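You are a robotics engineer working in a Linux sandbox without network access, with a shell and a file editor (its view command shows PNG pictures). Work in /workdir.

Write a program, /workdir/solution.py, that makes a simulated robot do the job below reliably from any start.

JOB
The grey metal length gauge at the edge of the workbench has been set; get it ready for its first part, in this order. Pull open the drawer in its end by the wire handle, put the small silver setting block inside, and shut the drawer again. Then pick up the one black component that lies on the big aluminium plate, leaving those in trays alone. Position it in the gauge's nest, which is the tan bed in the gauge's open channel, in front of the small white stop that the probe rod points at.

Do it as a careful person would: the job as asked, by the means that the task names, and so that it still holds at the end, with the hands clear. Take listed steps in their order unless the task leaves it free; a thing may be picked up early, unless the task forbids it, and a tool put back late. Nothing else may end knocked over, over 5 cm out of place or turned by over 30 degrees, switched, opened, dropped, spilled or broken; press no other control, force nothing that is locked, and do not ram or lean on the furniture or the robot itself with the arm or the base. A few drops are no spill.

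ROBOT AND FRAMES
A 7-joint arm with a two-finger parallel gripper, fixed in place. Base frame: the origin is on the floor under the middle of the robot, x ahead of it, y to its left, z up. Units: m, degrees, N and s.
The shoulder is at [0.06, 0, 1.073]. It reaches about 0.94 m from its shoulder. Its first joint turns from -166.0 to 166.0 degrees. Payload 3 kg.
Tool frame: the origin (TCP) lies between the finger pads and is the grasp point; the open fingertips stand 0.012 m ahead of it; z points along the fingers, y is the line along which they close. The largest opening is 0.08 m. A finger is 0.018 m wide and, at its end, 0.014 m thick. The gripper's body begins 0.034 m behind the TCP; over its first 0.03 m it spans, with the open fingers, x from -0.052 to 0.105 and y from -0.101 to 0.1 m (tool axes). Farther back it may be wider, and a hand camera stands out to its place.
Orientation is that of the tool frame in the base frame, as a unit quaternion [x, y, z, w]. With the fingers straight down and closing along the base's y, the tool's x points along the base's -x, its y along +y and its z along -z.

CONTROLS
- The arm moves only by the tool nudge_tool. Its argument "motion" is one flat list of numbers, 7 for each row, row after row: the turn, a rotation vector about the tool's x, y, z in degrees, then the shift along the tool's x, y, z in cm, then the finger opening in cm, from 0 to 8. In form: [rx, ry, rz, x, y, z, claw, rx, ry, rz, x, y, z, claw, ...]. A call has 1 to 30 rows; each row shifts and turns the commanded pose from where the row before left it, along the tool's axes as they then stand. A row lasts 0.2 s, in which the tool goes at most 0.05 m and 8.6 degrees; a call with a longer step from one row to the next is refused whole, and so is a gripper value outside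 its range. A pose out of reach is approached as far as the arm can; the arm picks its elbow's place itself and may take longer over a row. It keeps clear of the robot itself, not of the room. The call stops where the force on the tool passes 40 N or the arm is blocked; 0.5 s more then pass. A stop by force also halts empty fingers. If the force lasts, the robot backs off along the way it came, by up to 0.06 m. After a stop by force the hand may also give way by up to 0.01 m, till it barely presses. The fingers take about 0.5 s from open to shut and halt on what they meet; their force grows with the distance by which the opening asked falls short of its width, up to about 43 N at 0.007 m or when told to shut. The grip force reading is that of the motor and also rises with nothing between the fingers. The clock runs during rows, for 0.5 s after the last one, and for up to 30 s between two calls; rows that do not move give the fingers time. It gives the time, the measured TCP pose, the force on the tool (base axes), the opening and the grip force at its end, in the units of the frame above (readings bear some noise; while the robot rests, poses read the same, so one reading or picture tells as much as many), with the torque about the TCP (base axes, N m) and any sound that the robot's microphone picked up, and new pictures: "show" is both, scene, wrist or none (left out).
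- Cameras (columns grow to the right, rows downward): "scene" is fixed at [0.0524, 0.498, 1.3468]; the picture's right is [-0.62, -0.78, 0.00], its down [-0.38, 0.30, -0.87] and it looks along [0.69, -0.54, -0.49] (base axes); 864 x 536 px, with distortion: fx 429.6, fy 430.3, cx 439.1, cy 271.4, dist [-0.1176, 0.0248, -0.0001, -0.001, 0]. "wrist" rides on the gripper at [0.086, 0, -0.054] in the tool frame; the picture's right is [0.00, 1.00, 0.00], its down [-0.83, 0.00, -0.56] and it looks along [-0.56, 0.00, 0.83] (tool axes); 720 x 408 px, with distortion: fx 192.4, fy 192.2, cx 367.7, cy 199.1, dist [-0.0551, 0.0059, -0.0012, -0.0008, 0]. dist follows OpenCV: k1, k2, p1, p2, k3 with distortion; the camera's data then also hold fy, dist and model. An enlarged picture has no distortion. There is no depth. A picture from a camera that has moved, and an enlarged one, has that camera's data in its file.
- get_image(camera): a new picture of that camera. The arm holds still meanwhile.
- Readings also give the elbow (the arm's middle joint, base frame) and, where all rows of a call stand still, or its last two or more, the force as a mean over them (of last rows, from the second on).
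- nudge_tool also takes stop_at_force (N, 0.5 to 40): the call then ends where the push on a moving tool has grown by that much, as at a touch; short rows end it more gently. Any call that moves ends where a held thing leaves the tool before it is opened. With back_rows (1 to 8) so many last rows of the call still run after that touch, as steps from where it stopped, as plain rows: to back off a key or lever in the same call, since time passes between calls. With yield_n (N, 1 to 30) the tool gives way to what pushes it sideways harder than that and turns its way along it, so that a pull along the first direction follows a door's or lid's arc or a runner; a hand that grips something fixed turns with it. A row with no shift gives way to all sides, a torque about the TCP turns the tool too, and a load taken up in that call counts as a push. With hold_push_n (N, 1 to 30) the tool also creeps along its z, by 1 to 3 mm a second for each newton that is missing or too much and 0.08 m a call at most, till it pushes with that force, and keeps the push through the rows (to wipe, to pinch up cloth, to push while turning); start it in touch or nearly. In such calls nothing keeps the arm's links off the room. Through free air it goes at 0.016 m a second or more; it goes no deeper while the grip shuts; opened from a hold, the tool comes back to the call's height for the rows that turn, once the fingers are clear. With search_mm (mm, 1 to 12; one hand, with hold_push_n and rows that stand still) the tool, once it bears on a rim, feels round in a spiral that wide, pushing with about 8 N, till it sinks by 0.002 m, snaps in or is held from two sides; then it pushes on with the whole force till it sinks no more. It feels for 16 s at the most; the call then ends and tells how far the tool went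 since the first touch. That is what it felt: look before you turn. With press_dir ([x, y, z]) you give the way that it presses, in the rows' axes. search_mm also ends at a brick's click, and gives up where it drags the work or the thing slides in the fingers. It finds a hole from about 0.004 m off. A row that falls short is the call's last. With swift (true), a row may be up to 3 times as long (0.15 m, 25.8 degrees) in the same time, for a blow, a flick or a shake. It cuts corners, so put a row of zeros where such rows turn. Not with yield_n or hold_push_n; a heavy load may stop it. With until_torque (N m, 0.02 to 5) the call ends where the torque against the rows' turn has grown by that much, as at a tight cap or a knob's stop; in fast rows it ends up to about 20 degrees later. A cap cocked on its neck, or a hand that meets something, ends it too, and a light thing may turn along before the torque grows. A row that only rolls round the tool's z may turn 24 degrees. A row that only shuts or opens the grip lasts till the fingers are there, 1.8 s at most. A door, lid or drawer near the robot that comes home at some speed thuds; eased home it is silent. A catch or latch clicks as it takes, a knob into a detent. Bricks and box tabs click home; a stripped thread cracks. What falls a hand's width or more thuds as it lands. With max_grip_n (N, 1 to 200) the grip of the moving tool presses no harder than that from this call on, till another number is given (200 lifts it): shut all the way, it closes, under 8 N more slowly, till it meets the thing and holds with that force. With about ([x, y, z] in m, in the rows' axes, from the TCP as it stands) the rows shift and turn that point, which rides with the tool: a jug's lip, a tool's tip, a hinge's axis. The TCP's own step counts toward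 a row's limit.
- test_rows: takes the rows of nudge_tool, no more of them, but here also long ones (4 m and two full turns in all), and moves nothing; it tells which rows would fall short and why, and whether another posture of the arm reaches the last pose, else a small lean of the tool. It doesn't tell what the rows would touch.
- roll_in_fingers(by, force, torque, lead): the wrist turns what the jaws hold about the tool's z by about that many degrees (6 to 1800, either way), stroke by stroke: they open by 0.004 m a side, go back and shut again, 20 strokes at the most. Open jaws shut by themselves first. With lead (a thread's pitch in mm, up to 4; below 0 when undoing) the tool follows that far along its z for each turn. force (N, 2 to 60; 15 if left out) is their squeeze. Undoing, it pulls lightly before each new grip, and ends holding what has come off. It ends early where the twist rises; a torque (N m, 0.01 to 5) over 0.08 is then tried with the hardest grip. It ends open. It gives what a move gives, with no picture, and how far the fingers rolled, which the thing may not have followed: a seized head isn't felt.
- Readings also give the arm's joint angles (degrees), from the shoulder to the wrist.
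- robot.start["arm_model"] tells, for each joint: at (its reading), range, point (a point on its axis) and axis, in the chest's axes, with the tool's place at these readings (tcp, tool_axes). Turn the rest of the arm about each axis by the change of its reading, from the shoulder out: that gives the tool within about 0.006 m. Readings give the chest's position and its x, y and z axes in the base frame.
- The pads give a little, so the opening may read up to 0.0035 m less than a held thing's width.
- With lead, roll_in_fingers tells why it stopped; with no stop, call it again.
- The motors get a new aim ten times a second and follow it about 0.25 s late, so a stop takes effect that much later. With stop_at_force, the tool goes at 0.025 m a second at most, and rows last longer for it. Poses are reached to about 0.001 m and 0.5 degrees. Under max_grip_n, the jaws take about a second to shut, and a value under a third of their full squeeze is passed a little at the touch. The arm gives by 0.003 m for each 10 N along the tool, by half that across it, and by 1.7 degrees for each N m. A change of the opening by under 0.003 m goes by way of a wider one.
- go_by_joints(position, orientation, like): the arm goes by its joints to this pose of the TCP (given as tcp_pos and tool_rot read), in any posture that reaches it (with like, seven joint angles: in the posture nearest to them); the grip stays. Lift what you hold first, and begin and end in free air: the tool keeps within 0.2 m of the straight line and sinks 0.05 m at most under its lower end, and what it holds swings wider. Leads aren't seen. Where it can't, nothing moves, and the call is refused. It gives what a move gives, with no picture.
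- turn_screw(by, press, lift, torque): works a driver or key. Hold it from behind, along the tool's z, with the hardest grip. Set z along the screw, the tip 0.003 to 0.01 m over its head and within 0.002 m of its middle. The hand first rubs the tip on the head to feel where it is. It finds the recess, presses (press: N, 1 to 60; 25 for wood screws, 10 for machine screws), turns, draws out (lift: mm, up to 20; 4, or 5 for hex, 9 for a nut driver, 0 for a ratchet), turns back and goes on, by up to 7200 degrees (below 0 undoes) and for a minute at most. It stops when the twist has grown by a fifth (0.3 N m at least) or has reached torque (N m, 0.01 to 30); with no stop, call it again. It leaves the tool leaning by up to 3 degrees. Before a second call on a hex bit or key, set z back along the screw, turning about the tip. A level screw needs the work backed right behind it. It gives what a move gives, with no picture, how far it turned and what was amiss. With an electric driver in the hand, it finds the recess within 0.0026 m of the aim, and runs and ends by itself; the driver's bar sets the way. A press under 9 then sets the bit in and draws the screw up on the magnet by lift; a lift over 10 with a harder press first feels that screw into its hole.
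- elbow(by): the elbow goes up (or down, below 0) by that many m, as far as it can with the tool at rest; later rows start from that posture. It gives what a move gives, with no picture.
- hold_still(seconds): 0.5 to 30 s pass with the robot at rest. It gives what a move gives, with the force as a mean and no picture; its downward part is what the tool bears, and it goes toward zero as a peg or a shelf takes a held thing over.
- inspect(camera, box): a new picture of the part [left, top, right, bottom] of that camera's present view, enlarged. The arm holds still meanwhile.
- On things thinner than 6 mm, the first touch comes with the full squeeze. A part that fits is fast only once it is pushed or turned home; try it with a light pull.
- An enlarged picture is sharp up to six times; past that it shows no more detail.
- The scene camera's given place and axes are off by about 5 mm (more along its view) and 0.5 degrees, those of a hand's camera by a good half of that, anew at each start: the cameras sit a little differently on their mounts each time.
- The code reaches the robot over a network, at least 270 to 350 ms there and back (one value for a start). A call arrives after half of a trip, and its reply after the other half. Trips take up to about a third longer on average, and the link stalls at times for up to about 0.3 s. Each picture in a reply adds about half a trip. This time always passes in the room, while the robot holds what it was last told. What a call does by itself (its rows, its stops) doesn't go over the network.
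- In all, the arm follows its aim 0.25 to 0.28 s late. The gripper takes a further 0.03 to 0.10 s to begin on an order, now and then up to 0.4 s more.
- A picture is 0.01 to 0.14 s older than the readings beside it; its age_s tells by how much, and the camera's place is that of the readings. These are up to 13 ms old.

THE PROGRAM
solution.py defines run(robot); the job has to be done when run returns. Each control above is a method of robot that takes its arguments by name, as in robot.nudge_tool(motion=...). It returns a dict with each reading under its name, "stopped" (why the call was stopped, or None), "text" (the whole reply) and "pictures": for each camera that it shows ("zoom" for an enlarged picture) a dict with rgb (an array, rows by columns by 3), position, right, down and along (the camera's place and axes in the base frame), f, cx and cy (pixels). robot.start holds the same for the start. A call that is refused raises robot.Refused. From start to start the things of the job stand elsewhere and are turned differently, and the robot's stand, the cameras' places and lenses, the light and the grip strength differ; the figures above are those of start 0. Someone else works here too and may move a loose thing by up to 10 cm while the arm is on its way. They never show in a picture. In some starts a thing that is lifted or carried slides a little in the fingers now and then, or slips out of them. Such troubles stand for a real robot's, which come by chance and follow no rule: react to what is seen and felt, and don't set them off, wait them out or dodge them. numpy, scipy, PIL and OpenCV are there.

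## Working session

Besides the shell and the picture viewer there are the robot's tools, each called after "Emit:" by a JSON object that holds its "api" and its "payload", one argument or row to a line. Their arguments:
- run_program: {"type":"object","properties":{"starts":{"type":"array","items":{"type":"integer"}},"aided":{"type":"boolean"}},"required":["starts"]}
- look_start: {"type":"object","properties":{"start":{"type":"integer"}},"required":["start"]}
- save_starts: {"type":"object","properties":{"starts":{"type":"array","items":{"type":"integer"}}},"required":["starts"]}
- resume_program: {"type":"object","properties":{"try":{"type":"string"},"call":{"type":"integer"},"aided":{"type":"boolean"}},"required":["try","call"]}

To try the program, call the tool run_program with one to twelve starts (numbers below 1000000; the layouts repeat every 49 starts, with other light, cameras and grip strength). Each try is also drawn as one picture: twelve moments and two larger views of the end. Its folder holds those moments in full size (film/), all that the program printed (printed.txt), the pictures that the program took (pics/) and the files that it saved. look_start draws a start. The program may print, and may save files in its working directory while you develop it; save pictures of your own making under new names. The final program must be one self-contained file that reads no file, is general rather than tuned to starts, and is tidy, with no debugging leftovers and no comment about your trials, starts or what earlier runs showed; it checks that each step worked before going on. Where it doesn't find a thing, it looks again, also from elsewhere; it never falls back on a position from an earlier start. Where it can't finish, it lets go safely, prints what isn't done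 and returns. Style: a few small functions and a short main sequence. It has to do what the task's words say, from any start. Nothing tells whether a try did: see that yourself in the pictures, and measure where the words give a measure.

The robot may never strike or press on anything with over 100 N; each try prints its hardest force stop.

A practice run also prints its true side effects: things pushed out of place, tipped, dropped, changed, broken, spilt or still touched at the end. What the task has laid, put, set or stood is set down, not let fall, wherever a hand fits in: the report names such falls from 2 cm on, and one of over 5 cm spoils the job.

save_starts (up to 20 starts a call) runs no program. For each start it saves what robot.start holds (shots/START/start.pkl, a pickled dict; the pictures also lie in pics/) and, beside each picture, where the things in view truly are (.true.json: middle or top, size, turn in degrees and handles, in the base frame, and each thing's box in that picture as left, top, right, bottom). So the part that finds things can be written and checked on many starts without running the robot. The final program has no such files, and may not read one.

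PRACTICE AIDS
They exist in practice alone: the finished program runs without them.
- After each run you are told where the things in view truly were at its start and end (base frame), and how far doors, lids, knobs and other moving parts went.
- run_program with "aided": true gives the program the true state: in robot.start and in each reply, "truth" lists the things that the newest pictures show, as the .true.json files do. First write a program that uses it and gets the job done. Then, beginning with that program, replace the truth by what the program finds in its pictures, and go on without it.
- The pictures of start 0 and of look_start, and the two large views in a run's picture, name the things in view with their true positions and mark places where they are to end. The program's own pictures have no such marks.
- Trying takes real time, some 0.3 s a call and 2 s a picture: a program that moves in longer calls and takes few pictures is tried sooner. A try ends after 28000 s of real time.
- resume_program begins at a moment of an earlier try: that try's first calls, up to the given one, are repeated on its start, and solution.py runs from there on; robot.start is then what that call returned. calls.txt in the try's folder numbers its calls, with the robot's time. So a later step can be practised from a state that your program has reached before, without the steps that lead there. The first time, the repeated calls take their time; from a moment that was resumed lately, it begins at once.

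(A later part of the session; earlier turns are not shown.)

Emit:
{"api": "run_program", "payload": {
  "starts": [3002,3005,3010,3014,3017,3022,3026,3030,3034,3038,3042,3046]
}}

```text
start 3002: the program ran to its end; ended at 144 s after 70 calls; force stops 0; side effects: none; picture: runs/034_start3002/film.png
truly, at the start (base frame, m): gauge drawer middle [0.193, -0.449, 0.79], slid to 0.0 (shut 0.0, open 0.15); setting block middle [0.185, -0.37, 0.837], turned -88.0 degrees; finished component middle [0.189, -0.831, 0.868], turned -10.0 degrees; gauge nest top [0.315, -0.604, 0.832], turned -45.0 degrees; reset button middle [-0.142, -0.447, 0.837], slid to -0.0 (shut 0.0, open 0.004); gauge button middle [-0.177, -0.413, 0.837], slid to -0.0 (shut 0.0, open 0.004); nip button middle [-0.212, -0.378, 0.837], slid to -0.0 (shut 0.0, open 0.004); bench power switch middle [-0.249, -0.341, 0.84], turned to 90.0 degrees (shut 0.0, open 90.0); finished component middle [0.08, -0.559, 0.824], turned -46.0 degrees; finished component middle [0.02, -0.62, 0.841], turned -46.0 degrees; finished component middle [0.05, -0.589, 0.824], turned -44.0 degrees; finished component middle [-0.01, -0.651, 0.841], turned -45.0 degrees; first far bristle tips middle [-0.003, -0.709, 0.928], slid to -0.0 (shut 0.0, open 0.028); finished component middle [0.104, -0.582, 0.824], turned -44.0 degrees; finished component middle [0.134, -0.552, 0.824], turned -45.0 degrees; raw component middle [-0.189, -0.561, 0.787], turned -42.0 degrees
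truly, at the end (base frame, m): finished component middle [0.315, -0.604, 0.835], turned 43.0 degrees; gauge nest top [0.315, -0.604, 0.832], turned -45.0 degrees; steel rod middle [0.273, -0.535, 0.836], turned -45.0 degrees; gauge probe middle [0.372, -0.662, 0.836], slid to -0.0 (shut 0.0, open 0.036); thin air tube middle [0.393, -0.528, 0.821]; long nylon shim middle [0.442, -0.735, 0.902], turned -45.0 degrees; finished component middle [0.15, -0.629, 0.824], turned -45.0 degrees; finished component middle [0.174, -0.652, 0.807], turned -46.0 degrees; finished component middle [0.157, -0.575, 0.807], turned -44.0 degrees; finished component middle [0.127, -0.606, 0.824], turned -46.0 degrees; finished component middle [0.143, -0.683, 0.824], turned -44.0 degrees; blister tray middle [0.082, -0.651, 0.839], turned -45.0 degrees; blister tray middle [0.081, -0.651, 0.822], turned -45.0 degrees; finished component middle [0.113, -0.713, 0.807], turned -44.0 degrees; blister tray middle [0.082, -0.651, 0.805], turned -45.0 degrees; finished component middle [0.09, -0.69, 0.807], turned -45.0 degrees
truly, parts that move: gauge drawer slides from 0 (shut) to 150 (open) mm: 0 at the start, 0 to 130.3 on the way, -0 at the end; reset button slides from 0 (shut) to 4 (open) mm: -0 at the start, -0 to -0 on the way, -0 at the end; gauge button slides from 0 (shut) to 4 (open) mm: -0 at the start, -0 to -0 on the way, -0 at the end; nip button slides from 0 (shut) to 4 (open) mm: -0 at the start, -0 to -0 on the way, -0 at the end; bench power switch turns from 0 (shut) to 90 (open) degrees: 90 at the start, 90 to 90 on the way, 90 at the end; first far bristle tips slides from 0 (shut) to 28 (open) mm: -0 at the start, -0 to -0 on the way, -0 at the end; gauge probe slides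 from 0 (shut) to 36 (open) mm: -0 at the start, -0 to -0 on the way, -0 at the end; second far bristle tips slides from 0 (shut) to 28 (open) mm: -0 at the start, -0 to -0 on the way, -0 at the end

start 3005: the program ran to its end; ended at 151 s after 78 calls; force stops 0; side effects: none; picture: runs/034_start3005/film.png
truly, at the start (base frame, m): gauge drawer middle [0.131, 0.504, 0.79], slid to 0.0 (shut 0.0, open 0.15); setting block middle [0.157, 0.568, 0.837], turned -117.0 degrees; finished component middle [0.415, 0.727, 0.868], turned -173.0 degrees; gauge nest top [0.155, 0.7, 0.832], turned 90.0 degrees; steel rod middle [0.135, 0.621, 0.836], turned 90.0 degrees; finished component middle [0.246, 0.535, 0.824], turned 90.0 degrees; finished component middle [0.288, 0.502, 0.824], turned 89.0 degrees; finished component middle [0.246, 0.535, 0.807], turned 90.0 degrees; finished component middle [0.289, 0.535, 0.824], turned 91.0 degrees; finished component middle [0.246, 0.568, 0.807], turned 91.0 degrees; finished component middle [0.289, 0.568, 0.824], turned 89.0 degrees; finished component middle [0.331, 0.502, 0.824], turned 91.0 degrees; finished component middle [0.289, 0.601, 0.824], turned 90.0 degrees; finished component middle [0.332, 0.535, 0.824], turned 88.0 degrees; thin air tube middle [0.046, 0.702, 0.821]; finished component middle [0.374, 0.503, 0.841], turned 89.0 degrees
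truly, at the end (base frame, m): gauge drawer middle [0.131, 0.501, 0.79], slid to 0.0024 (shut 0.0, open 0.15); finished component middle [0.154, 0.697, 0.835], turned -177.0 degrees; gauge nest top [0.155, 0.7, 0.832], turned 90.0 degrees; steel rod middle [0.135, 0.621, 0.836], turned 90.0 degrees; gauge probe middle [0.155, 0.781, 0.836], slid to -0.0 (shut 0.0, open 0.036); thin air tube middle [0.046, 0.702, 0.821]; long nylon shim middle [0.158, 0.883, 0.902], turned 90.0 degrees; finished component middle [0.289, 0.601, 0.824], turned 90.0 degrees; finished component middle [0.288, 0.634, 0.807], turned 89.0 degrees; finished component middle [0.246, 0.568, 0.807], turned 91.0 degrees; finished component middle [0.246, 0.535, 0.824], turned 90.0 degrees; finished component middle [0.289, 0.568, 0.824], turned 89.0 degrees; finished component middle [0.332, 0.634, 0.824], turned 91.0 degrees; finished component middle [0.289, 0.535, 0.824], turned 91.0 degrees; blister tray middle [0.352, 0.568, 0.839], turned 90.0 degrees; finished component middle [0.288, 0.502, 0.824], turned 89.0 degrees
truly, parts that move: gauge drawer slides from 0 (shut) to 150 (open) mm: 0 at the start, 0 to 129.2 on the way, 2.4 at the end; reset button slides from 0 (shut) to 4 (open) mm: -0 at the start, -0 to -0 on the way, -0 at the end; gauge button slides from 0 (shut) to 4 (open) mm: -0 at the start, -0 to -0 on the way, -0 at the end; nip button slides from 0 (shut) to 4 (open) mm: -0 at the start, -0 to -0 on the way, -0 at the end; bench power switch turns from 0 (shut) to 90 (open) degrees: 90 at the start, 90 to 90 on the way, 90 at the end; gauge probe slides from 0 (shut) to 36 (open) mm: -0 at the start, -0 to -0 on the way, -0 at the end; second far bristle tips slides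 from 0 (shut) to 28 (open) mm: -0 at the start, -0 to -0 on the way, -0 at the end; far nipper jaw turns from 0 (shut) to 7 (open) degrees: 7 at the start, 7 to 7 on the way, 7 at the end

start 3010: the program ran to its end; ended at 150 s after 70 calls; force stops 0; side effects: none; picture: runs/034_start3010/film.png
truly, at the start (base frame, m): gauge drawer middle [0.604, -0.331, 0.79], slid to 0.0 (shut 0.0, open 0.15); setting block middle [0.604, -0.293, 0.837], turned -73.0 degrees; finished component middle [0.791, -0.477, 0.868], turned -115.0 degrees; gauge nest top [0.8, -0.355, 0.832], turned 0.0 degrees; steel rod middle [0.721, -0.336, 0.836], turned 0.0 degrees; finished component middle [0.635, -0.446, 0.824], turned 0.0 degrees; finished component middle [0.635, -0.446, 0.807], turned 0.0 degrees; finished component middle [0.602, -0.488, 0.824], turned -1.0 degrees; finished component middle [0.668, -0.446, 0.807], turned 1.0 degrees; finished component middle [0.635, -0.489, 0.824], turned 1.0 degrees; thin air tube middle [0.802, -0.246, 0.821]; finished component middle [0.668, -0.489, 0.824], turned -1.0 degrees; finished component middle [0.602, -0.531, 0.824], turned 1.0 degrees
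truly, at the end (base frame, m): gauge drawer middle [0.604, -0.331, 0.79], slid to -0.0 (shut 0.0, open 0.15); finished component middle [0.799, -0.355, 0.835], turned -88.0 degrees; gauge nest top [0.8, -0.355, 0.832], turned 0.0 degrees; steel rod middle [0.721, -0.336, 0.836], turned 0.0 degrees; gauge probe middle [0.881, -0.355, 0.836], slid to -0.0 (shut 0.0, open 0.036); thin air tube middle [0.802, -0.246, 0.821]; long nylon shim middle [0.983, -0.358, 0.902], turned 0.0 degrees; finished component middle [0.701, -0.489, 0.824], turned 0.0 degrees; finished component middle [0.734, -0.488, 0.807], turned -1.0 degrees; finished component middle [0.668, -0.446, 0.807], turned 1.0 degrees; finished component middle [0.635, -0.446, 0.824], turned 0.0 degrees; finished component middle [0.668, -0.489, 0.824], turned -1.0 degrees; finished component middle [0.734, -0.532, 0.824], turned 1.0 degrees; finished component middle [0.635, -0.489, 0.824], turned 1.0 degrees; blister tray middle [0.668, -0.552, 0.839], turned 0.0 degrees; finished component middle [0.602, -0.488, 0.824], turned -1.0 degrees
truly, parts that move: gauge drawer slides from 0 (shut) to 150 (open) mm: 0 at the start, 0 to 128.4 on the way, -0 at the end; reset button slides from 0 (shut) to 4 (open) mm: -0 at the start, -0 to -0 on the way, -0 at the end; gauge button slides from 0 (shut) to 4 (open) mm: -0 at the start, -0 to -0 on the way, -0 at the end; nip button slides from 0 (shut) to 4 (open) mm: -0 at the start, -0 to -0 on the way, -0 at the end; bench power switch turns from 0 (shut) to 90 (open) degrees: 90 at the start, 90 to 90 on the way, 90 at the end; gauge probe slides from 0 (shut) to 36 (open) mm: -0 at the start, -0 to -0 on the way, -0 at the end; second far bristle tips slides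 from 0 (shut) to 28 (open) mm: -0 at the start, -0 to -0 on the way, -0 at the end

start 3014: the program ran to its end; ended at 170 s after 85 calls; force stops 0; side effects: none; picture: runs/034_start3014/film.png
truly, at the start (base frame, m): gauge drawer middle [0.59, -0.09, 0.79], slid to 0.0 (shut 0.0, open 0.15); setting block middle [0.564, -0.104, 0.837], turned 52.0 degrees; finished component middle [0.923, 0.012, 0.868], turned -149.0 degrees; gauge nest top [0.746, 0.032, 0.832], turned 45.0 degrees; finished component middle [0.693, -0.149, 0.824], turned 45.0 degrees; finished component middle [0.7, -0.203, 0.824], turned 44.0 degrees; steel rod middle [0.676, -0.01, 0.836], turned 45.0 degrees; finished component middle [0.693, -0.149, 0.807], turned 45.0 degrees; finished component middle [0.724, -0.179, 0.824], turned 46.0 degrees; reset button middle [0.589, -0.425, 0.837], slid to -0.0 (shut 0.0, open 0.004); finished component middle [0.716, -0.126, 0.807], turned 46.0 degrees; finished component middle [0.731, -0.233, 0.824], turned 46.0 degrees; gauge button middle [0.554, -0.46, 0.837], slid to -0.0 (shut 0.0, open 0.004); finished component middle [0.747, -0.156, 0.824], turned 44.0 degrees; finished component middle [0.754, -0.21, 0.824], turned 43.0 degrees; finished component middle [0.761, -0.263, 0.841], turned 44.0 degrees
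truly, at the end (base frame, m): gauge drawer middle [0.59, -0.09, 0.79], slid to -0.0 (shut 0.0, open 0.15); finished component middle [0.746, 0.033, 0.835], turned 135.0 degrees; gauge nest top [0.746, 0.032, 0.832], turned 45.0 degrees; steel rod middle [0.676, -0.01, 0.836], turned 45.0 degrees; gauge probe middle [0.803, 0.089, 0.836], slid to -0.0 (shut 0.0, open 0.036); thin air tube middle [0.67, 0.11, 0.821]; long nylon shim middle [0.877, 0.159, 0.902], turned 45.0 degrees; finished component middle [0.771, -0.133, 0.824], turned 45.0 degrees; finished component middle [0.793, -0.109, 0.807], turned 44.0 degrees; finished component middle [0.716, -0.126, 0.807], turned 46.0 degrees; finished component middle [0.693, -0.149, 0.824], turned 45.0 degrees; finished component middle [0.747, -0.156, 0.824], turned 44.0 degrees; finished component middle [0.824, -0.14, 0.824], turned 46.0 degrees; finished component middle [0.693, -0.149, 0.807], turned 45.0 degrees; finished component middle [0.724, -0.179, 0.824], turned 46.0 degrees; blister tray middle [0.793, -0.201, 0.839], turned 45.0 degrees
truly, parts that move: gauge drawer slides from 0 (shut) to 150 (open) mm: 0 at the start, 0 to 130.8 on the way, -0 at the end; reset button slides from 0 (shut) to 4 (open) mm: -0 at the start, -0 to -0 on the way, -0 at the end; gauge button slides from 0 (shut) to 4 (open) mm: -0 at the start, -0 to -0 on the way, -0 at the end; nip button slides from 0 (shut) to 4 (open) mm: -0 at the start, -0 to -0 on the way, -0 at the end; bench power switch turns from 0 (shut) to 90 (open) degrees: 90 at the start, 90 to 90 on the way, 90 at the end; gauge probe slides from 0 (shut) to 36 (open) mm: -0 at the start, -0 to -0 on the way, -0 at the end; second far bristle tips slides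 from 0 (shut) to 28 (open) mm: -0 at the start, -0 to -0 on the way, -0 at the end

start 3017: the program ran to its end; ended at 151 s after 70 calls; force stops 0; side effects: none; picture: runs/034_start3017/film.png
truly, at the start (base frame, m): gauge drawer middle [0.131, 0.504, 0.79], slid to 0.0 (shut 0.0, open 0.15); setting block middle [0.164, 0.494, 0.837], turned 61.0 degrees; finished component middle [0.355, 0.785, 0.868], turned -148.0 degrees; gauge nest top [0.155, 0.7, 0.832], turned 90.0 degrees; thin air tube middle [0.045, 0.702, 0.821]; steel rod middle [0.135, 0.621, 0.836], turned 90.0 degrees
truly, at the end (base frame, m): gauge drawer middle [0.131, 0.504, 0.79], slid to -0.0 (shut 0.0, open 0.15); finished component middle [0.155, 0.699, 0.835], turned -179.0 degrees; gauge nest top [0.155, 0.7, 0.832], turned 90.0 degrees; steel rod middle [0.135, 0.621, 0.836], turned 90.0 degrees; gauge probe middle [0.155, 0.781, 0.836], slid to -0.0 (shut 0.0, open 0.036); nylon shim middle [0.118, 0.859, 0.902], turned 90.0 degrees; thin air tube middle [0.045, 0.702, 0.821]; nylon shim middle [0.118, 0.869, 0.902], turned 90.0 degrees; long nylon shim middle [0.157, 0.883, 0.902], turned 90.0 degrees; finished component middle [0.289, 0.601, 0.824], turned 90.0 degrees; finished component middle [0.288, 0.634, 0.807], turned 89.0 degrees; finished component middle [0.245, 0.568, 0.807], turned 91.0 degrees; finished component middle [0.245, 0.535, 0.824], turned 90.0 degrees; finished component middle [0.288, 0.568, 0.824], turned 89.0 degrees; finished component middle [0.332, 0.634, 0.824], turned 91.0 degrees; finished component middle [0.288, 0.535, 0.824], turned 91.0 degrees
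truly, parts that move: gauge drawer slides from 0 (shut) to 150 (open) mm: 0 at the start, 0 to 129.7 on the way, -0 at the end; reset button slides from 0 (shut) to 4 (open) mm: -0 at the start, -0 to -0 on the way, -0 at the end; gauge button slides from 0 (shut) to 4 (open) mm: -0 at the start, -0 to -0 on the way, -0 at the end; nip button slides from 0 (shut) to 4 (open) mm: -0 at the start, -0 to -0 on the way, -0 at the end; bench power switch turns from 0 (shut) to 90 (open) degrees: 90 at the start, 90 to 90 on the way, 90 at the end; gauge probe slides from 0 (shut) to 36 (open) mm: -0 at the start, -0 to -0 on the way, -0 at the end; second far bristle tips slides from 0 (shut) to 28 (open) mm: -0 at the start, -0 to -0 on the way, -0 at the end; far nipper jaw turns from 0 (shut) to 7 (open) degrees: 7 at the start, 7 to 7 on the way, 7 at the end

start 3022: the program ran to its end; ended at 176 s after 85 calls; force stops 0; side effects: none; picture: runs/034_start3022/film.png
truly, at the start (base frame, m): gauge drawer middle [0.454, -0.281, 0.79], slid to 0.0 (shut 0.0, open 0.15); setting block middle [0.501, -0.271, 0.837], turned 120.0 degrees; finished component middle [0.73, -0.534, 0.868], turned 154.0 degrees; gauge nest top [0.65, -0.305, 0.832], turned 0.0 degrees; steel rod middle [0.571, -0.286, 0.836], turned 0.0 degrees; thin air tube middle [0.652, -0.196, 0.821]; finished component middle [0.485, -0.396, 0.824], turned 0.0 degrees; finished component middle [0.485, -0.396, 0.807], turned 0.0 degrees; finished component middle [0.518, -0.396, 0.807], turned 1.0 degrees; finished component middle [0.452, -0.438, 0.824], turned -1.0 degrees; finished component middle [0.485, -0.439, 0.824], turned 1.0 degrees; finished component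 middle [0.518, -0.439, 0.824], turned -1.0 degrees; finished component middle [0.551, -0.439, 0.824], turned 0.0 degrees
truly, at the end (base frame, m): gauge drawer middle [0.454, -0.281, 0.79], slid to -0.0 (shut 0.0, open 0.15); finished component middle [0.649, -0.305, 0.835], turned 90.0 degrees; gauge nest top [0.65, -0.305, 0.832], turned 0.0 degrees; steel rod middle [0.571, -0.286, 0.836], turned 0.0 degrees; gauge probe middle [0.731, -0.305, 0.836], slid to -0.0 (shut 0.0, open 0.036); thin air tube middle [0.652, -0.196, 0.821]; long nylon shim middle [0.833, -0.308, 0.902], turned 0.0 degrees; finished component middle [0.551, -0.439, 0.824], turned 0.0 degrees; finished component middle [0.584, -0.438, 0.807], turned -1.0 degrees; finished component middle [0.518, -0.396, 0.807], turned 1.0 degrees; finished component middle [0.485, -0.396, 0.824], turned 0.0 degrees; finished component middle [0.518, -0.439, 0.824], turned -1.0 degrees; finished component middle [0.584, -0.482, 0.824], turned 1.0 degrees; finished component middle [0.485, -0.396, 0.807], turned 0.0 degrees; finished component middle [0.485, -0.439, 0.824], turned 1.0 degrees; blister tray middle [0.518, -0.502, 0.839], turned 0.0 degrees
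truly, parts that move: gauge drawer slides from 0 (shut) to 150 (open) mm: 0 at the start, 0 to 130.2 on the way, -0 at the end; reset button slides from 0 (shut) to 4 (open) mm: -0 at the start, -0 to -0 on the way, -0 at the end; gauge button slides from 0 (shut) to 4 (open) mm: -0 at the start, -0 to -0 on the way, -0 at the end; nip button slides from 0 (shut) to 4 (open) mm: -0 at the start, -0 to -0 on the way, -0 at the end; bench power switch turns from 0 (shut) to 90 (open) degrees: 90 at the start, 90 to 90 on the way, 90 at the end; gauge probe slides from 0 (shut) to 36 (open) mm: -0 at the start, -0 to -0 on the way, -0 at the end; second far bristle tips slides from 0 (shut) to 28 (open) mm: -0 at the start, -0 to -0 on the way, -0 at the end; far nipper jaw turns from 0 (shut) to 7 (open) degrees: 7 at the start, 7 to 7 on the way, 7 at the end

start 3026: the program ran to its end; ended at 168 s after 82 calls; force stops 0; side effects: none; picture: runs/034_start3026/film.png
truly, at the start (base frame, m): gauge drawer middle [0.181, 0.504, 0.79], slid to 0.0 (shut 0.0, open 0.15); setting block middle [0.192, 0.537, 0.837], turned -106.0 degrees; gauge drawer tray top [0.181, 0.49, 0.778], turned 90.0 degrees; finished component middle [0.363, 0.818, 0.868], turned -3.0 degrees; gauge nest top [0.205, 0.7, 0.832], turned 90.0 degrees; finished component middle [0.338, 0.502, 0.824], turned 89.0 degrees; reset button middle [0.417, 0.266, 0.837], slid to -0.0 (shut 0.0, open 0.004); finished component middle [0.295, 0.535, 0.824], turned 90.0 degrees; gauge button middle [0.417, 0.217, 0.837], slid to -0.0 (shut 0.0, open 0.004); finished component middle [0.338, 0.535, 0.824], turned 91.0 degrees; finished component middle [0.295, 0.535,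 0.807], turned 90.0 degrees; finished component middle [0.381, 0.502, 0.824], turned 91.0 degrees; finished component middle [0.424, 0.503, 0.841], turned 89.0 degrees; finished component middle [0.381, 0.535, 0.824], turned 88.0 degrees; finished component middle [0.338, 0.568, 0.824], turned 89.0 degrees; finished component middle [0.295, 0.568, 0.807], turned 91.0 degrees
truly, at the end (base frame, m): finished component middle [0.205, 0.699, 0.835], turned 0.0 degrees; gauge nest top [0.205, 0.7, 0.832], turned 90.0 degrees; steel rod middle [0.185, 0.621, 0.836], turned 90.0 degrees; gauge probe middle [0.205, 0.781, 0.836], slid to -0.0 (shut 0.0, open 0.036); nylon shim middle [0.168, 0.859, 0.902], turned 90.0 degrees; thin air tube middle [0.095, 0.702, 0.821]; nylon shim middle [0.168, 0.869, 0.902], turned 90.0 degrees; long nylon shim middle [0.207, 0.883, 0.902], turned 90.0 degrees; finished component middle [0.339, 0.601, 0.824], turned 90.0 degrees; finished component middle [0.338, 0.634, 0.807], turned 89.0 degrees; finished component middle [0.295, 0.568, 0.807], turned 91.0 degrees; finished component middle [0.338, 0.568, 0.824], turned 89.0 degrees; finished component middle [0.382, 0.634, 0.824], turned 91.0 degrees; blister tray middle [0.402, 0.569, 0.839], turned 90.0 degrees; blister tray middle [0.403, 0.568, 0.822], turned 90.0 degrees; finished component middle [0.424, 0.634, 0.807], turned 91.0 degrees
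truly, parts that move: gauge drawer slides from 0 (shut) to 150 (open) mm: 0 at the start, 0 to 128.8 on the way, 0 at the end; reset button slides from 0 (shut) to 4 (open) mm: -0 at the start, -0 to -0 on the way, -0 at the end; gauge button slides from 0 (shut) to 4 (open) mm: -0 at the start, -0 to -0 on the way, -0 at the end; nip button slides from 0 (shut) to 4 (open) mm: -0 at the start, -0 to -0 on the way, -0 at the end; bench power switch turns from 0 (shut) to 90 (open) degrees: 90 at the start, 90 to 90 on the way, 90 at the end; gauge probe slides from 0 (shut) to 36 (open) mm: -0 at the start, -0 to -0 on the way, -0 at the end; second far bristle tips slides from 0 (shut) to 28 (open) mm: -0 at the start, -0 to -0 on the way, -0 at the end; far nipper jaw turns from 0 (shut) to 7 (open) degrees: 7 at the start, 7 to 7 on the way, 7 at the end

start 3030: the program ran to its end; ended at 177 s after 85 calls; force stops 0; side effects: none; picture: runs/034_start3030/film.png
truly, at the start (base frame, m): gauge drawer middle [0.661, 0.192, 0.79], slid to 0.0 (shut 0.0, open 0.15); setting block middle [0.632, 0.143, 0.837], turned -37.0 degrees; finished component middle [0.932, 0.179, 0.868], turned 98.0 degrees; gauge nest top [0.817, 0.314, 0.832], turned 45.0 degrees; bench power switch middle [0.552, -0.249, 0.84], turned to 90.0 degrees (shut 0.0, open 90.0); nip button middle [0.59, -0.212, 0.837], slid to -0.0 (shut 0.0, open 0.004); parts scale middle [0.46, -0.389, 0.789], turned 45.0 degrees; gauge button middle [0.625, -0.177, 0.837], slid to -0.0 (shut 0.0, open 0.004); parts scale tare button middle [0.559, -0.411, 0.799], slid to -0.0 (shut 0.0, open 0.002); reset button middle [0.659, -0.143, 0.837], slid to -0.0 (shut 0.0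, open 0.004)
truly, at the end (base frame, m): gauge drawer middle [0.661, 0.192, 0.79], slid to -0.0 (shut 0.0, open 0.15); finished component middle [0.815, 0.313, 0.835], turned 136.0 degrees; gauge nest top [0.817, 0.314, 0.832], turned 45.0 degrees; steel rod middle [0.747, 0.272, 0.836], turned 45.0 degrees; gauge probe middle [0.874, 0.372, 0.836], slid to -0.0 (shut 0.0, open 0.036); thin air tube middle [0.741, 0.393, 0.821]; long nylon shim middle [0.948, 0.442, 0.902], turned 45.0 degrees; finished component middle [0.841, 0.15, 0.824], turned 45.0 degrees; finished component middle [0.864, 0.173, 0.807], turned 44.0 degrees; finished component middle [0.787, 0.157, 0.807], turned 46.0 degrees; finished component middle [0.764, 0.134, 0.824], turned 45.0 degrees; finished component middle [0.818, 0.127, 0.824], turned 44.0 degrees; finished component middle [0.895, 0.143, 0.824], turned 46.0 degrees; finished component middle [0.794, 0.103, 0.824], turned 46.0 degrees; blister tray middle [0.863, 0.082, 0.839], turned 45.0 degrees; finished component middle [0.771, 0.08, 0.824], turned 44.0 degrees
truly, parts that move: gauge drawer slides from 0 (shut) to 150 (open) mm: 0 at the start, 0 to 132.3 on the way, -0 at the end; bench power switch turns from 0 (shut) to 90 (open) degrees: 90 at the start, 90 to 90 on the way, 90 at the end; nip button slides from 0 (shut) to 4 (open) mm: -0 at the start, -0 to -0 on the way, -0 at the end; gauge button slides from 0 (shut) to 4 (open) mm: -0 at the start, -0 to -0 on the way, -0 at the end; parts scale tare button slides from 0 (shut) to 2 (open) mm: -0 at the start, -0 to -0 on the way, -0 at the end; reset button slides from 0 (shut) to 4 (open) mm: -0 at the start, -0 to -0 on the way, -0 at the end; gauge probe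 slides from 0 (shut) to 36 (open) mm: -0 at the start, -0 to -0 on the way, -0 at the end; second far bristle tips slides from 0 (shut) to 28 (open) mm: -0 at the start, -0 to -0 on the way, -0 at the end

start 3034: the program ran to its end; ended at 142 s after 70 calls; force stops 0; side effects: none; picture: runs/034_start3034/film.png
truly, at the start (base frame, m): gauge drawer middle [0.554, -0.181, 0.79], slid to 0.0 (shut 0.0, open 0.15); setting block middle [0.528, -0.113, 0.837], turned -12.0 degrees; finished component middle [0.796, -0.386, 0.868], turned -142.0 degrees; gauge nest top [0.75, -0.205, 0.832], turned 0.0 degrees; steel rod middle [0.671, -0.186, 0.836], turned 0.0 degrees; finished component middle [0.585, -0.296, 0.824], turned 0.0 degrees; finished component middle [0.552, -0.338, 0.824], turned -1.0 degrees; finished component middle [0.585, -0.296, 0.807], turned 0.0 degrees; finished component middle [0.585, -0.339, 0.824], turned 1.0 degrees; finished component middle [0.618, -0.296, 0.807], turned 1.0 degrees
truly, at the end (base frame, m): gauge drawer middle [0.554, -0.181, 0.79], slid to -0.0 (shut 0.0, open 0.15); finished component middle [0.751, -0.206, 0.835], turned -89.0 degrees; gauge nest top [0.75, -0.205, 0.832], turned 0.0 degrees; steel rod middle [0.671, -0.186, 0.836], turned 0.0 degrees; gauge probe middle [0.831, -0.205, 0.836], slid to -0.0 (shut 0.0, open 0.036); thin air tube middle [0.752, -0.096, 0.821]; long nylon shim middle [0.933, -0.208, 0.902], turned 0.0 degrees; finished component middle [0.651, -0.339, 0.824], turned 0.0 degrees; finished component middle [0.684, -0.338, 0.807], turned -1.0 degrees; finished component middle [0.618, -0.296, 0.807], turned 1.0 degrees; finished component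 middle [0.585, -0.296, 0.824], turned 0.0 degrees; finished component middle [0.618, -0.339, 0.824], turned -1.0 degrees; finished component middle [0.684, -0.382, 0.824], turned 1.0 degrees; finished component middle [0.585, -0.339, 0.824], turned 1.0 degrees; blister tray middle [0.618, -0.402, 0.839], turned 0.0 degrees; finished component middle [0.552, -0.338, 0.824], turned -1.0 degrees
truly, parts that move: gauge drawer slides from 0 (shut) to 150 (open) mm: 0 at the start, 0 to 130.3 on the way, -0 at the end; reset button slides from 0 (shut) to 4 (open) mm: -0 at the start, -0 to -0 on the way, -0 at the end; gauge button slides from 0 (shut) to 4 (open) mm: -0 at the start, -0 to -0 on the way, -0 at the end; nip button slides from 0 (shut) to 4 (open) mm: -0 at the start, -0 to -0 on the way, -0 at the end; bench power switch turns from 0 (shut) to 90 (open) degrees: 90 at the start, 90 to 90 on the way, 90 at the end; gauge probe slides from 0 (shut) to 36 (open) mm: -0 at the start, -0 to -0 on the way, -0 at the end; second far bristle tips slides from 0 (shut) to 28 (open) mm: -0 at the start, -0 to -0 on the way, -0 at the end; second far bristle tuft turns from 0 (shut) to 50 (open) degrees: -0 at the start, -0 to -0 on the way, -0 at the end

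start 3038: the program ran to its end; ended at 184 s after 94 calls; force stops 0; side effects: none; picture: runs/034_start3038/film.png
truly, at the start (base frame, m): gauge drawer middle [0.554, -0.231, 0.79], slid to 0.0 (shut 0.0, open 0.15); setting block middle [0.495, -0.251, 0.837], turned -6.0 degrees; finished component middle [0.814, -0.371, 0.868], turned -36.0 degrees; gauge nest top [0.75, -0.255, 0.832], turned 0.0 degrees; reset button middle [0.316, -0.467, 0.837], slid to -0.0 (shut 0.0, open 0.004); gauge button middle [0.267, -0.467, 0.837], slid to -0.0 (shut 0.0, open 0.004); nip button middle [0.217, -0.467, 0.837], slid to -0.0 (shut 0.0, open 0.004); finished component middle [0.552, -0.388, 0.824], turned -1.0 degrees; bench power switch middle [0.164, -0.467, 0.84], turned to 90.0 degrees (shut 0.0, open 90.0); finished component middle [0.552, -0.431, 0.824], turned 1.0 degrees; finished component middle [0.553, -0.474, 0.841], turned -1.0 degrees; finished component middle [0.585, -0.346, 0.824], turned 0.0 degrees; finished component middle [0.585, -0.389, 0.824], turned 1.0 degrees; finished component middle [0.585, -0.346, 0.807], turned 0.0 degrees; finished component middle [0.585, -0.432, 0.824], turned -2.0 degrees; finished component middle [0.553, -0.517, 0.841], turned 0.0 degrees
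truly, at the end (base frame, m): gauge drawer middle [0.554, -0.231, 0.79], slid to -0.0 (shut 0.0, open 0.15); finished component middle [0.749, -0.254, 0.835], turned -91.0 degrees; gauge nest top [0.75, -0.255, 0.832], turned 0.0 degrees; steel rod middle [0.671, -0.236, 0.836], turned 0.0 degrees; gauge probe middle [0.831, -0.255, 0.836], slid to -0.0 (shut 0.0, open 0.036); thin air tube middle [0.752, -0.146, 0.821]; long nylon shim middle [0.933, -0.258, 0.902], turned 0.0 degrees; finished component middle [0.651, -0.389, 0.824], turned 0.0 degrees; finished component middle [0.684, -0.388, 0.807], turned -1.0 degrees; finished component middle [0.618, -0.346, 0.807], turned 1.0 degrees; finished component middle [0.585, -0.346, 0.824], turned 0.0 degrees; finished component middle [0.618, -0.389, 0.824], turned -1.0 degrees; finished component middle [0.684, -0.432, 0.824], turned 1.0 degrees; finished component middle [0.585, -0.389, 0.824], turned 1.0 degrees; blister tray middle [0.618, -0.452, 0.839], turned 0.0 degrees; finished component middle [0.552, -0.388, 0.824], turned -1.0 degrees
truly, parts that move: gauge drawer slides from 0 (shut) to 150 (open) mm: 0 at the start, 0 to 131.5 on the way, -0 at the end; reset button slides from 0 (shut) to 4 (open) mm: -0 at the start, -0 to -0 on the way, -0 at the end; gauge button slides from 0 (shut) to 4 (open) mm: -0 at the start, -0 to -0 on the way, -0 at the end; nip button slides from 0 (shut) to 4 (open) mm: -0 at the start, -0 to -0 on the way, -0 at the end; bench power switch turns from 0 (shut) to 90 (open) degrees: 90 at the start, 90 to 90 on the way, 90 at the end; gauge probe slides from 0 (shut) to 36 (open) mm: -0 at the start, -0 to -0 on the way, -0 at the end; second far bristle tips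 slides from 0 (shut) to 28 (open) mm: -0 at the start, -0 to -0 on the way, -0 at the end

start 3042: the program ran to its end; ended at 152 s after 70 calls; force stops 0; side effects: none; picture: runs/034_start3042/film.png
truly, at the start (base frame, m): gauge drawer middle [0.263, -0.52, 0.79], slid to 0.0 (shut 0.0, open 0.15); setting block middle [0.332, -0.578, 0.837], turned -123.0 degrees; finished component middle [0.231, -0.807, 0.868], turned 113.0 degrees; gauge nest top [0.386, -0.675, 0.832], turned -45.0 degrees; nip button middle [-0.141, -0.448, 0.837], slid to -0.0 (shut 0.0, open 0.004); bench power switch middle [-0.178, -0.411, 0.84], turned to 90.0 degrees (shut 0.0, open 90.0); gauge button middle [-0.106, -0.484, 0.837], slid to -0.0 (shut 0.0, open 0.004); reset button middle [-0.071, -0.518, 0.837], slid to -0.0 (shut 0.0, open 0.004); ink pad middle [-0.237, -0.527, 0.788], turned -45.0 degrees; raw component middle [-0.118, -0.631, 0.787], turned -42.0 degrees; parts scale tare button middle [-0.34, -0.418, 0.799], slid to -0.0 (shut 0.0, open 0.002); parts scale middle [-0.318, -0.318, 0.789], turned -45.0 degrees; raw component middle [-0.074, -0.661, 0.787], turned -45.0 degrees; raw component middle [-0.155, -0.668, 0.787], turned -38.0 degrees; parts tray middle [-0.095, -0.682, 0.786], turned -45.0 degrees; short component middle [-0.044, -0.694, 0.787], turned 25.0 degrees
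truly, at the end (base frame, m): finished component middle [0.385, -0.676, 0.835], turned -135.0 degrees; gauge nest top [0.386, -0.675, 0.832], turned -45.0 degrees; steel rod middle [0.344, -0.606, 0.836], turned -45.0 degrees; gauge probe middle [0.443, -0.733, 0.836], slid to -0.0 (shut 0.0, open 0.036); nylon shim middle [0.524, -0.761, 0.902], turned -45.0 degrees; thin air tube middle [0.464, -0.599, 0.821]; nylon shim middle [0.531, -0.768, 0.902], turned -45.0 degrees; long nylon shim middle [0.513, -0.806, 0.902], turned -45.0 degrees; finished component middle [0.221, -0.7, 0.824], turned -45.0 degrees; finished component middle [0.245, -0.723, 0.807], turned -46.0 degrees; finished component middle [0.228, -0.646, 0.807], turned -44.0 degrees; finished component middle [0.198, -0.676, 0.824], turned -46.0 degrees; finished component middle [0.214, -0.753, 0.824], turned -44.0 degrees; finished component middle [0.174, -0.653, 0.824], turned -44.0 degrees; blister tray middle [0.153, -0.722, 0.839], turned -45.0 degrees; finished component middle [0.144, -0.683, 0.824], turned -47.0 degrees
truly, parts that move: gauge drawer slides from 0 (shut) to 150 (open) mm: 0 at the start, 0 to 130.7 on the way, 0 at the end; nip button slides from 0 (shut) to 4 (open) mm: -0 at the start, -0 to -0 on the way, -0 at the end; bench power switch turns from 0 (shut) to 90 (open) degrees: 90 at the start, 90 to 90 on the way, 90 at the end; gauge button slides from 0 (shut) to 4 (open) mm: -0 at the start, -0 to -0 on the way, -0 at the end; reset button slides from 0 (shut) to 4 (open) mm: -0 at the start, -0 to -0 on the way, -0 at the end; parts scale tare button slides from 0 (shut) to 2 (open) mm: -0 at the start, -0 to -0 on the way, -0 at the end; gauge probe slides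 from 0 (shut) to 36 (open) mm: -0 at the start, -0 to -0 on the way, -0 at the end; second far bristle tips slides from 0 (shut) to 28 (open) mm: -0 at the start, -0 to -0 on the way, -0 at the end

start 3046: the program ran to its end; ended at 148 s after 70 calls; force stops 0; side effects: none; picture: runs/034_start3046/film.png
truly, at the start (base frame, m): gauge drawer middle [0.263, -0.52, 0.79], slid to 0.0 (shut 0.0, open 0.15); setting block middle [0.347, -0.521, 0.837], turned 27.0 degrees; finished component middle [0.278, -0.769, 0.868], turned 88.0 degrees; gauge nest top [0.385, -0.675, 0.832], turned -45.0 degrees; reset button middle [-0.072, -0.518, 0.837], slid to -0.0 (shut 0.0, open 0.004); gauge button middle [-0.106, -0.484, 0.837], slid to -0.0 (shut 0.0, open 0.004); finished component middle [0.151, -0.63, 0.824], turned -46.0 degrees; finished component middle [0.205, -0.623, 0.824], turned -45.0 degrees; nip button middle [-0.141, -0.448, 0.837], slid to -0.0 (shut 0.0, open 0.004); finished component middle [0.174, -0.653, 0.824], turned -44.0 degrees; finished component middle [0.204, -0.622, 0.807], turned -45.0 degrees; finished component middle [0.12, -0.66, 0.824], turned -44.0 degrees; finished component middle [0.091, -0.691, 0.841], turned -46.0 degrees; finished component middle [0.144, -0.683, 0.824], turned -47.0 degrees; finished component middle [0.197, -0.676, 0.824], turned -46.0 degrees; steel rod middle [0.343, -0.606, 0.836], turned -45.0 degrees
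truly, at the end (base frame, m): gauge drawer middle [0.263, -0.52, 0.79], slid to -0.0 (shut 0.0, open 0.15); finished component middle [0.387, -0.675, 0.835], turned 46.0 degrees; gauge nest top [0.385, -0.675, 0.832], turned -45.0 degrees; steel rod middle [0.343, -0.606, 0.836], turned -45.0 degrees; gauge probe middle [0.443, -0.733, 0.836], slid to -0.0 (shut 0.0, open 0.036); nylon shim middle [0.524, -0.762, 0.902], turned -45.0 degrees; thin air tube middle [0.464, -0.599, 0.821]; nylon shim middle [0.531, -0.768, 0.902], turned -45.0 degrees; long nylon shim middle [0.513, -0.806, 0.902], turned -45.0 degrees; finished component middle [0.221, -0.7, 0.824], turned -45.0 degrees; finished component middle [0.244, -0.723, 0.807], turned -46.0 degrees; finished component middle [0.213, -0.754, 0.824], turned -44.0 degrees; blister tray middle [0.153, -0.722, 0.839], turned -45.0 degrees; blister tray middle [0.152, -0.722, 0.822], turned -45.0 degrees; finished component middle [0.184, -0.784, 0.807], turned -44.0 degrees; blister tray middle [0.152, -0.722, 0.805], turned -45.0 degrees
truly, parts that move: gauge drawer slides from 0 (shut) to 150 (open) mm: 0 at the start, 0 to 129.7 on the way, -0 at the end; reset button slides from 0 (shut) to 4 (open) mm: -0 at the start, -0 to -0 on the way, -0 at the end; gauge button slides from 0 (shut) to 4 (open) mm: -0 at the start, -0 to -0 on the way, -0 at the end; nip button slides from 0 (shut) to 4 (open) mm: -0 at the start, -0 to -0 on the way, -0 at the end; bench power switch turns from 0 (shut) to 90 (open) degrees: 90 at the start, 90 to 90 on the way, 90 at the end; gauge probe slides from 0 (shut) to 36 (open) mm: -0 at the start, -0 to -0 on the way, -0 at the end; second far bristle tips slides from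 0 (shut) to 28 (open) mm: -0 at the start, -0 to -0 on the way, -0 at the end; second far bristle tuft turns from 0 (shut) to 50 (open) degrees: -0 at the start, -0 to -0 on the way, -0 at the end
```

```bash
cd /workdir; cat runs/034_start3005/calls.txt | sed -n 28,62p | tr '\n' ';'; echo; cat runs/034_start3002/calls.txt | sed -n 28,56p | tr '\n' ';'; echo; cat runs/034_start300[25]/printed.txt; python3 - <<'E'
import glob,re,numpy as np
R=[]
for run in sorted(glob.glob('runs/02[678]_*')+glob.glob('runs/03[23]_*')):
    L=[l for l in open(run+'/log.txt') if 'nudge' in l]; o=[]
    for l in L:
        m=re.match(r'\s*\[(\d+)\] nudge t\d+ \[(.*?)\] \[(.*?)\] F \[(.*?)\] w([\d.]+)/',l)
        p=np.array(m[2].split(),float); w=float(m[5])
        if 68<w<72 and p[2]<12 and p[0]>-310: o.append((*p,np.linalg.norm(np.array(m[4].split(),float)),'stopped' in l))
    if len(o)!=3: print(run,np.round(o,1).tolist())
    else: R.append(o)
R=np.array(R); np.set_printoptions(suppress=True,precision=1,linewidth=200)
print(R.mean(0),R.std(0),R.min(0),R.max(0),sep='\n'); print(np.sort(R[:,1,0])); print(np.sort(R[:,1,3]))
E
```

```text
28 53.6 s nudge_tool;29 53.9 s inspect;30 56.6 s nudge_tool;31 58.0 s nudge_tool;32 58.4 s inspect;33 60.2 s nudge_tool;34 63.9 s nudge_tool;35 65.0 s nudge_tool;36 66.8 s nudge_tool;37 69.8 s nudge_tool;38 76.1 s nudge_tool;39 77.7 s nudge_tool;40 78.8 s nudge_tool;41 80.0 s nudge_tool;42 81.8 s nudge_tool;43 83.1 s nudge_tool;44 84.4 s nudge_tool;45 84.7 s inspect;46 86.1 s nudge_tool;47 90.6 s nudge_tool;48 92.2 s nudge_tool;49 93.8 s nudge_tool;50 95.0 s nudge_tool;51 96.1 s nudge_tool;52 102.0 s nudge_tool;53 106.2 s nudge_tool;54 107.2 s nudge_tool;55 109.1 s nudge_tool;56 113.9 s nudge_tool;57 115.4 s nudge_tool;58 115.7 s inspect;59 117.3 s nudge_tool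;60 119.7 s nudge_tool;61 120.1 s inspect;62 124.7 s nudge_tool;
28 57.3 s nudge_tool;29 60.5 s nudge_tool;30 66.8 s nudge_tool;31 68.4 s nudge_tool;32 69.4 s nudge_tool;33 70.7 s nudge_tool;34 72.5 s nudge_tool;35 73.7 s nudge_tool;36 74.9 s nudge_tool;37 75.2 s inspect;38 76.6 s nudge_tool;39 81.1 s nudge_tool;40 82.7 s nudge_tool;41 84.3 s nudge_tool;42 85.5 s nudge_tool;43 86.5 s nudge_tool;44 92.3 s nudge_tool;45 97.9 s nudge_tool;46 98.9 s nudge_tool;47 100.7 s nudge_tool;48 105.5 s nudge_tool;49 107.0 s nudge_tool;50 107.3 s inspect;51 109.0 s nudge_tool;52 111.2 s nudge_tool;53 111.5 s inspect;54 115.3 s nudge_tool;55 116.7 s nudge_tool;56 117.0 s inspect;
runs/026_start1038 [[-298.4, 25.7, 7.2, 2.0, 0.0], [-289.0, 24.4, 8.2, 1.2, 1.0], [-275.8, 25.1, 5.2, 4.7, 1.0], [-290.5, 25.6, 6.3, 0.4, 0.0]]
runs/027_start1064 [[-297.0, 23.9, 6.1, 1.6, 0.0], [-284.1, 24.9, 8.0, 0.7, 1.0], [-276.2, 23.8, 5.0, 4.8, 1.0], [-292.0, 23.1, 6.9, 0.4, 0.0]]
[[-298.2   25.1    6.6    2.     0. ]
 [-277.2   24.3    5.9    2.4    1. ]
 [-291.8   24.4    6.9    0.9    0. ]]
[[0.8 0.9 0.8 1.  0. ]
 [1.  0.8 0.9 0.7 0. ]
 [1.2 0.9 1.1 0.3 0. ]]
[[-300.1   23.     4.5    0.3    0. ]
 [-279.    22.4    3.8    1.2    1. ]
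 [-294.6   22.7    4.5    0.2    0. ]]
[[-296.4   26.9    8.3    4.4    0. ]
 [-275.2   26.1    8.     5.4    1. ]
 [-289.5   26.2    9.4    1.7    0. ]]
[-279.  -279.  -278.9 -278.9 -278.8 -278.7 -278.7 -278.6 -278.5 -278.2 -278.1 -278.1 -278.  -278.  -278.  -277.9 -277.8 -277.8 -277.7 -277.7 -277.5 -277.4 -277.4 -277.4 -277.3 -277.3 -277.2 -277.2
 -277.2 -277.1 -277.  -277.  -276.9 -276.9 -276.8 -276.7 -276.7 -276.7 -276.6 -276.6 -276.6 -276.6 -276.6 -276.5 -276.5 -276.4 -276.2 -276.2 -276.1 -275.8 -275.7 -275.6 -275.5 -275.5 -275.2]
[1.2 1.4 1.5 1.6 1.7 1.8 1.8 1.8 1.8 1.9 1.9 1.9 1.9 2.  2.  2.  2.  2.1 2.1 2.2 2.2 2.2 2.2 2.2 2.3 2.3 2.3 2.3 2.3 2.3 2.5 2.5 2.5 2.6 2.6 2.6 2.6 2.6 2.7 2.8 2.8 2.8 2.8 2.9 2.9 2.9 3.  3.1 3.1
 3.2 3.2 3.3 3.4 3.9 5.4]
```

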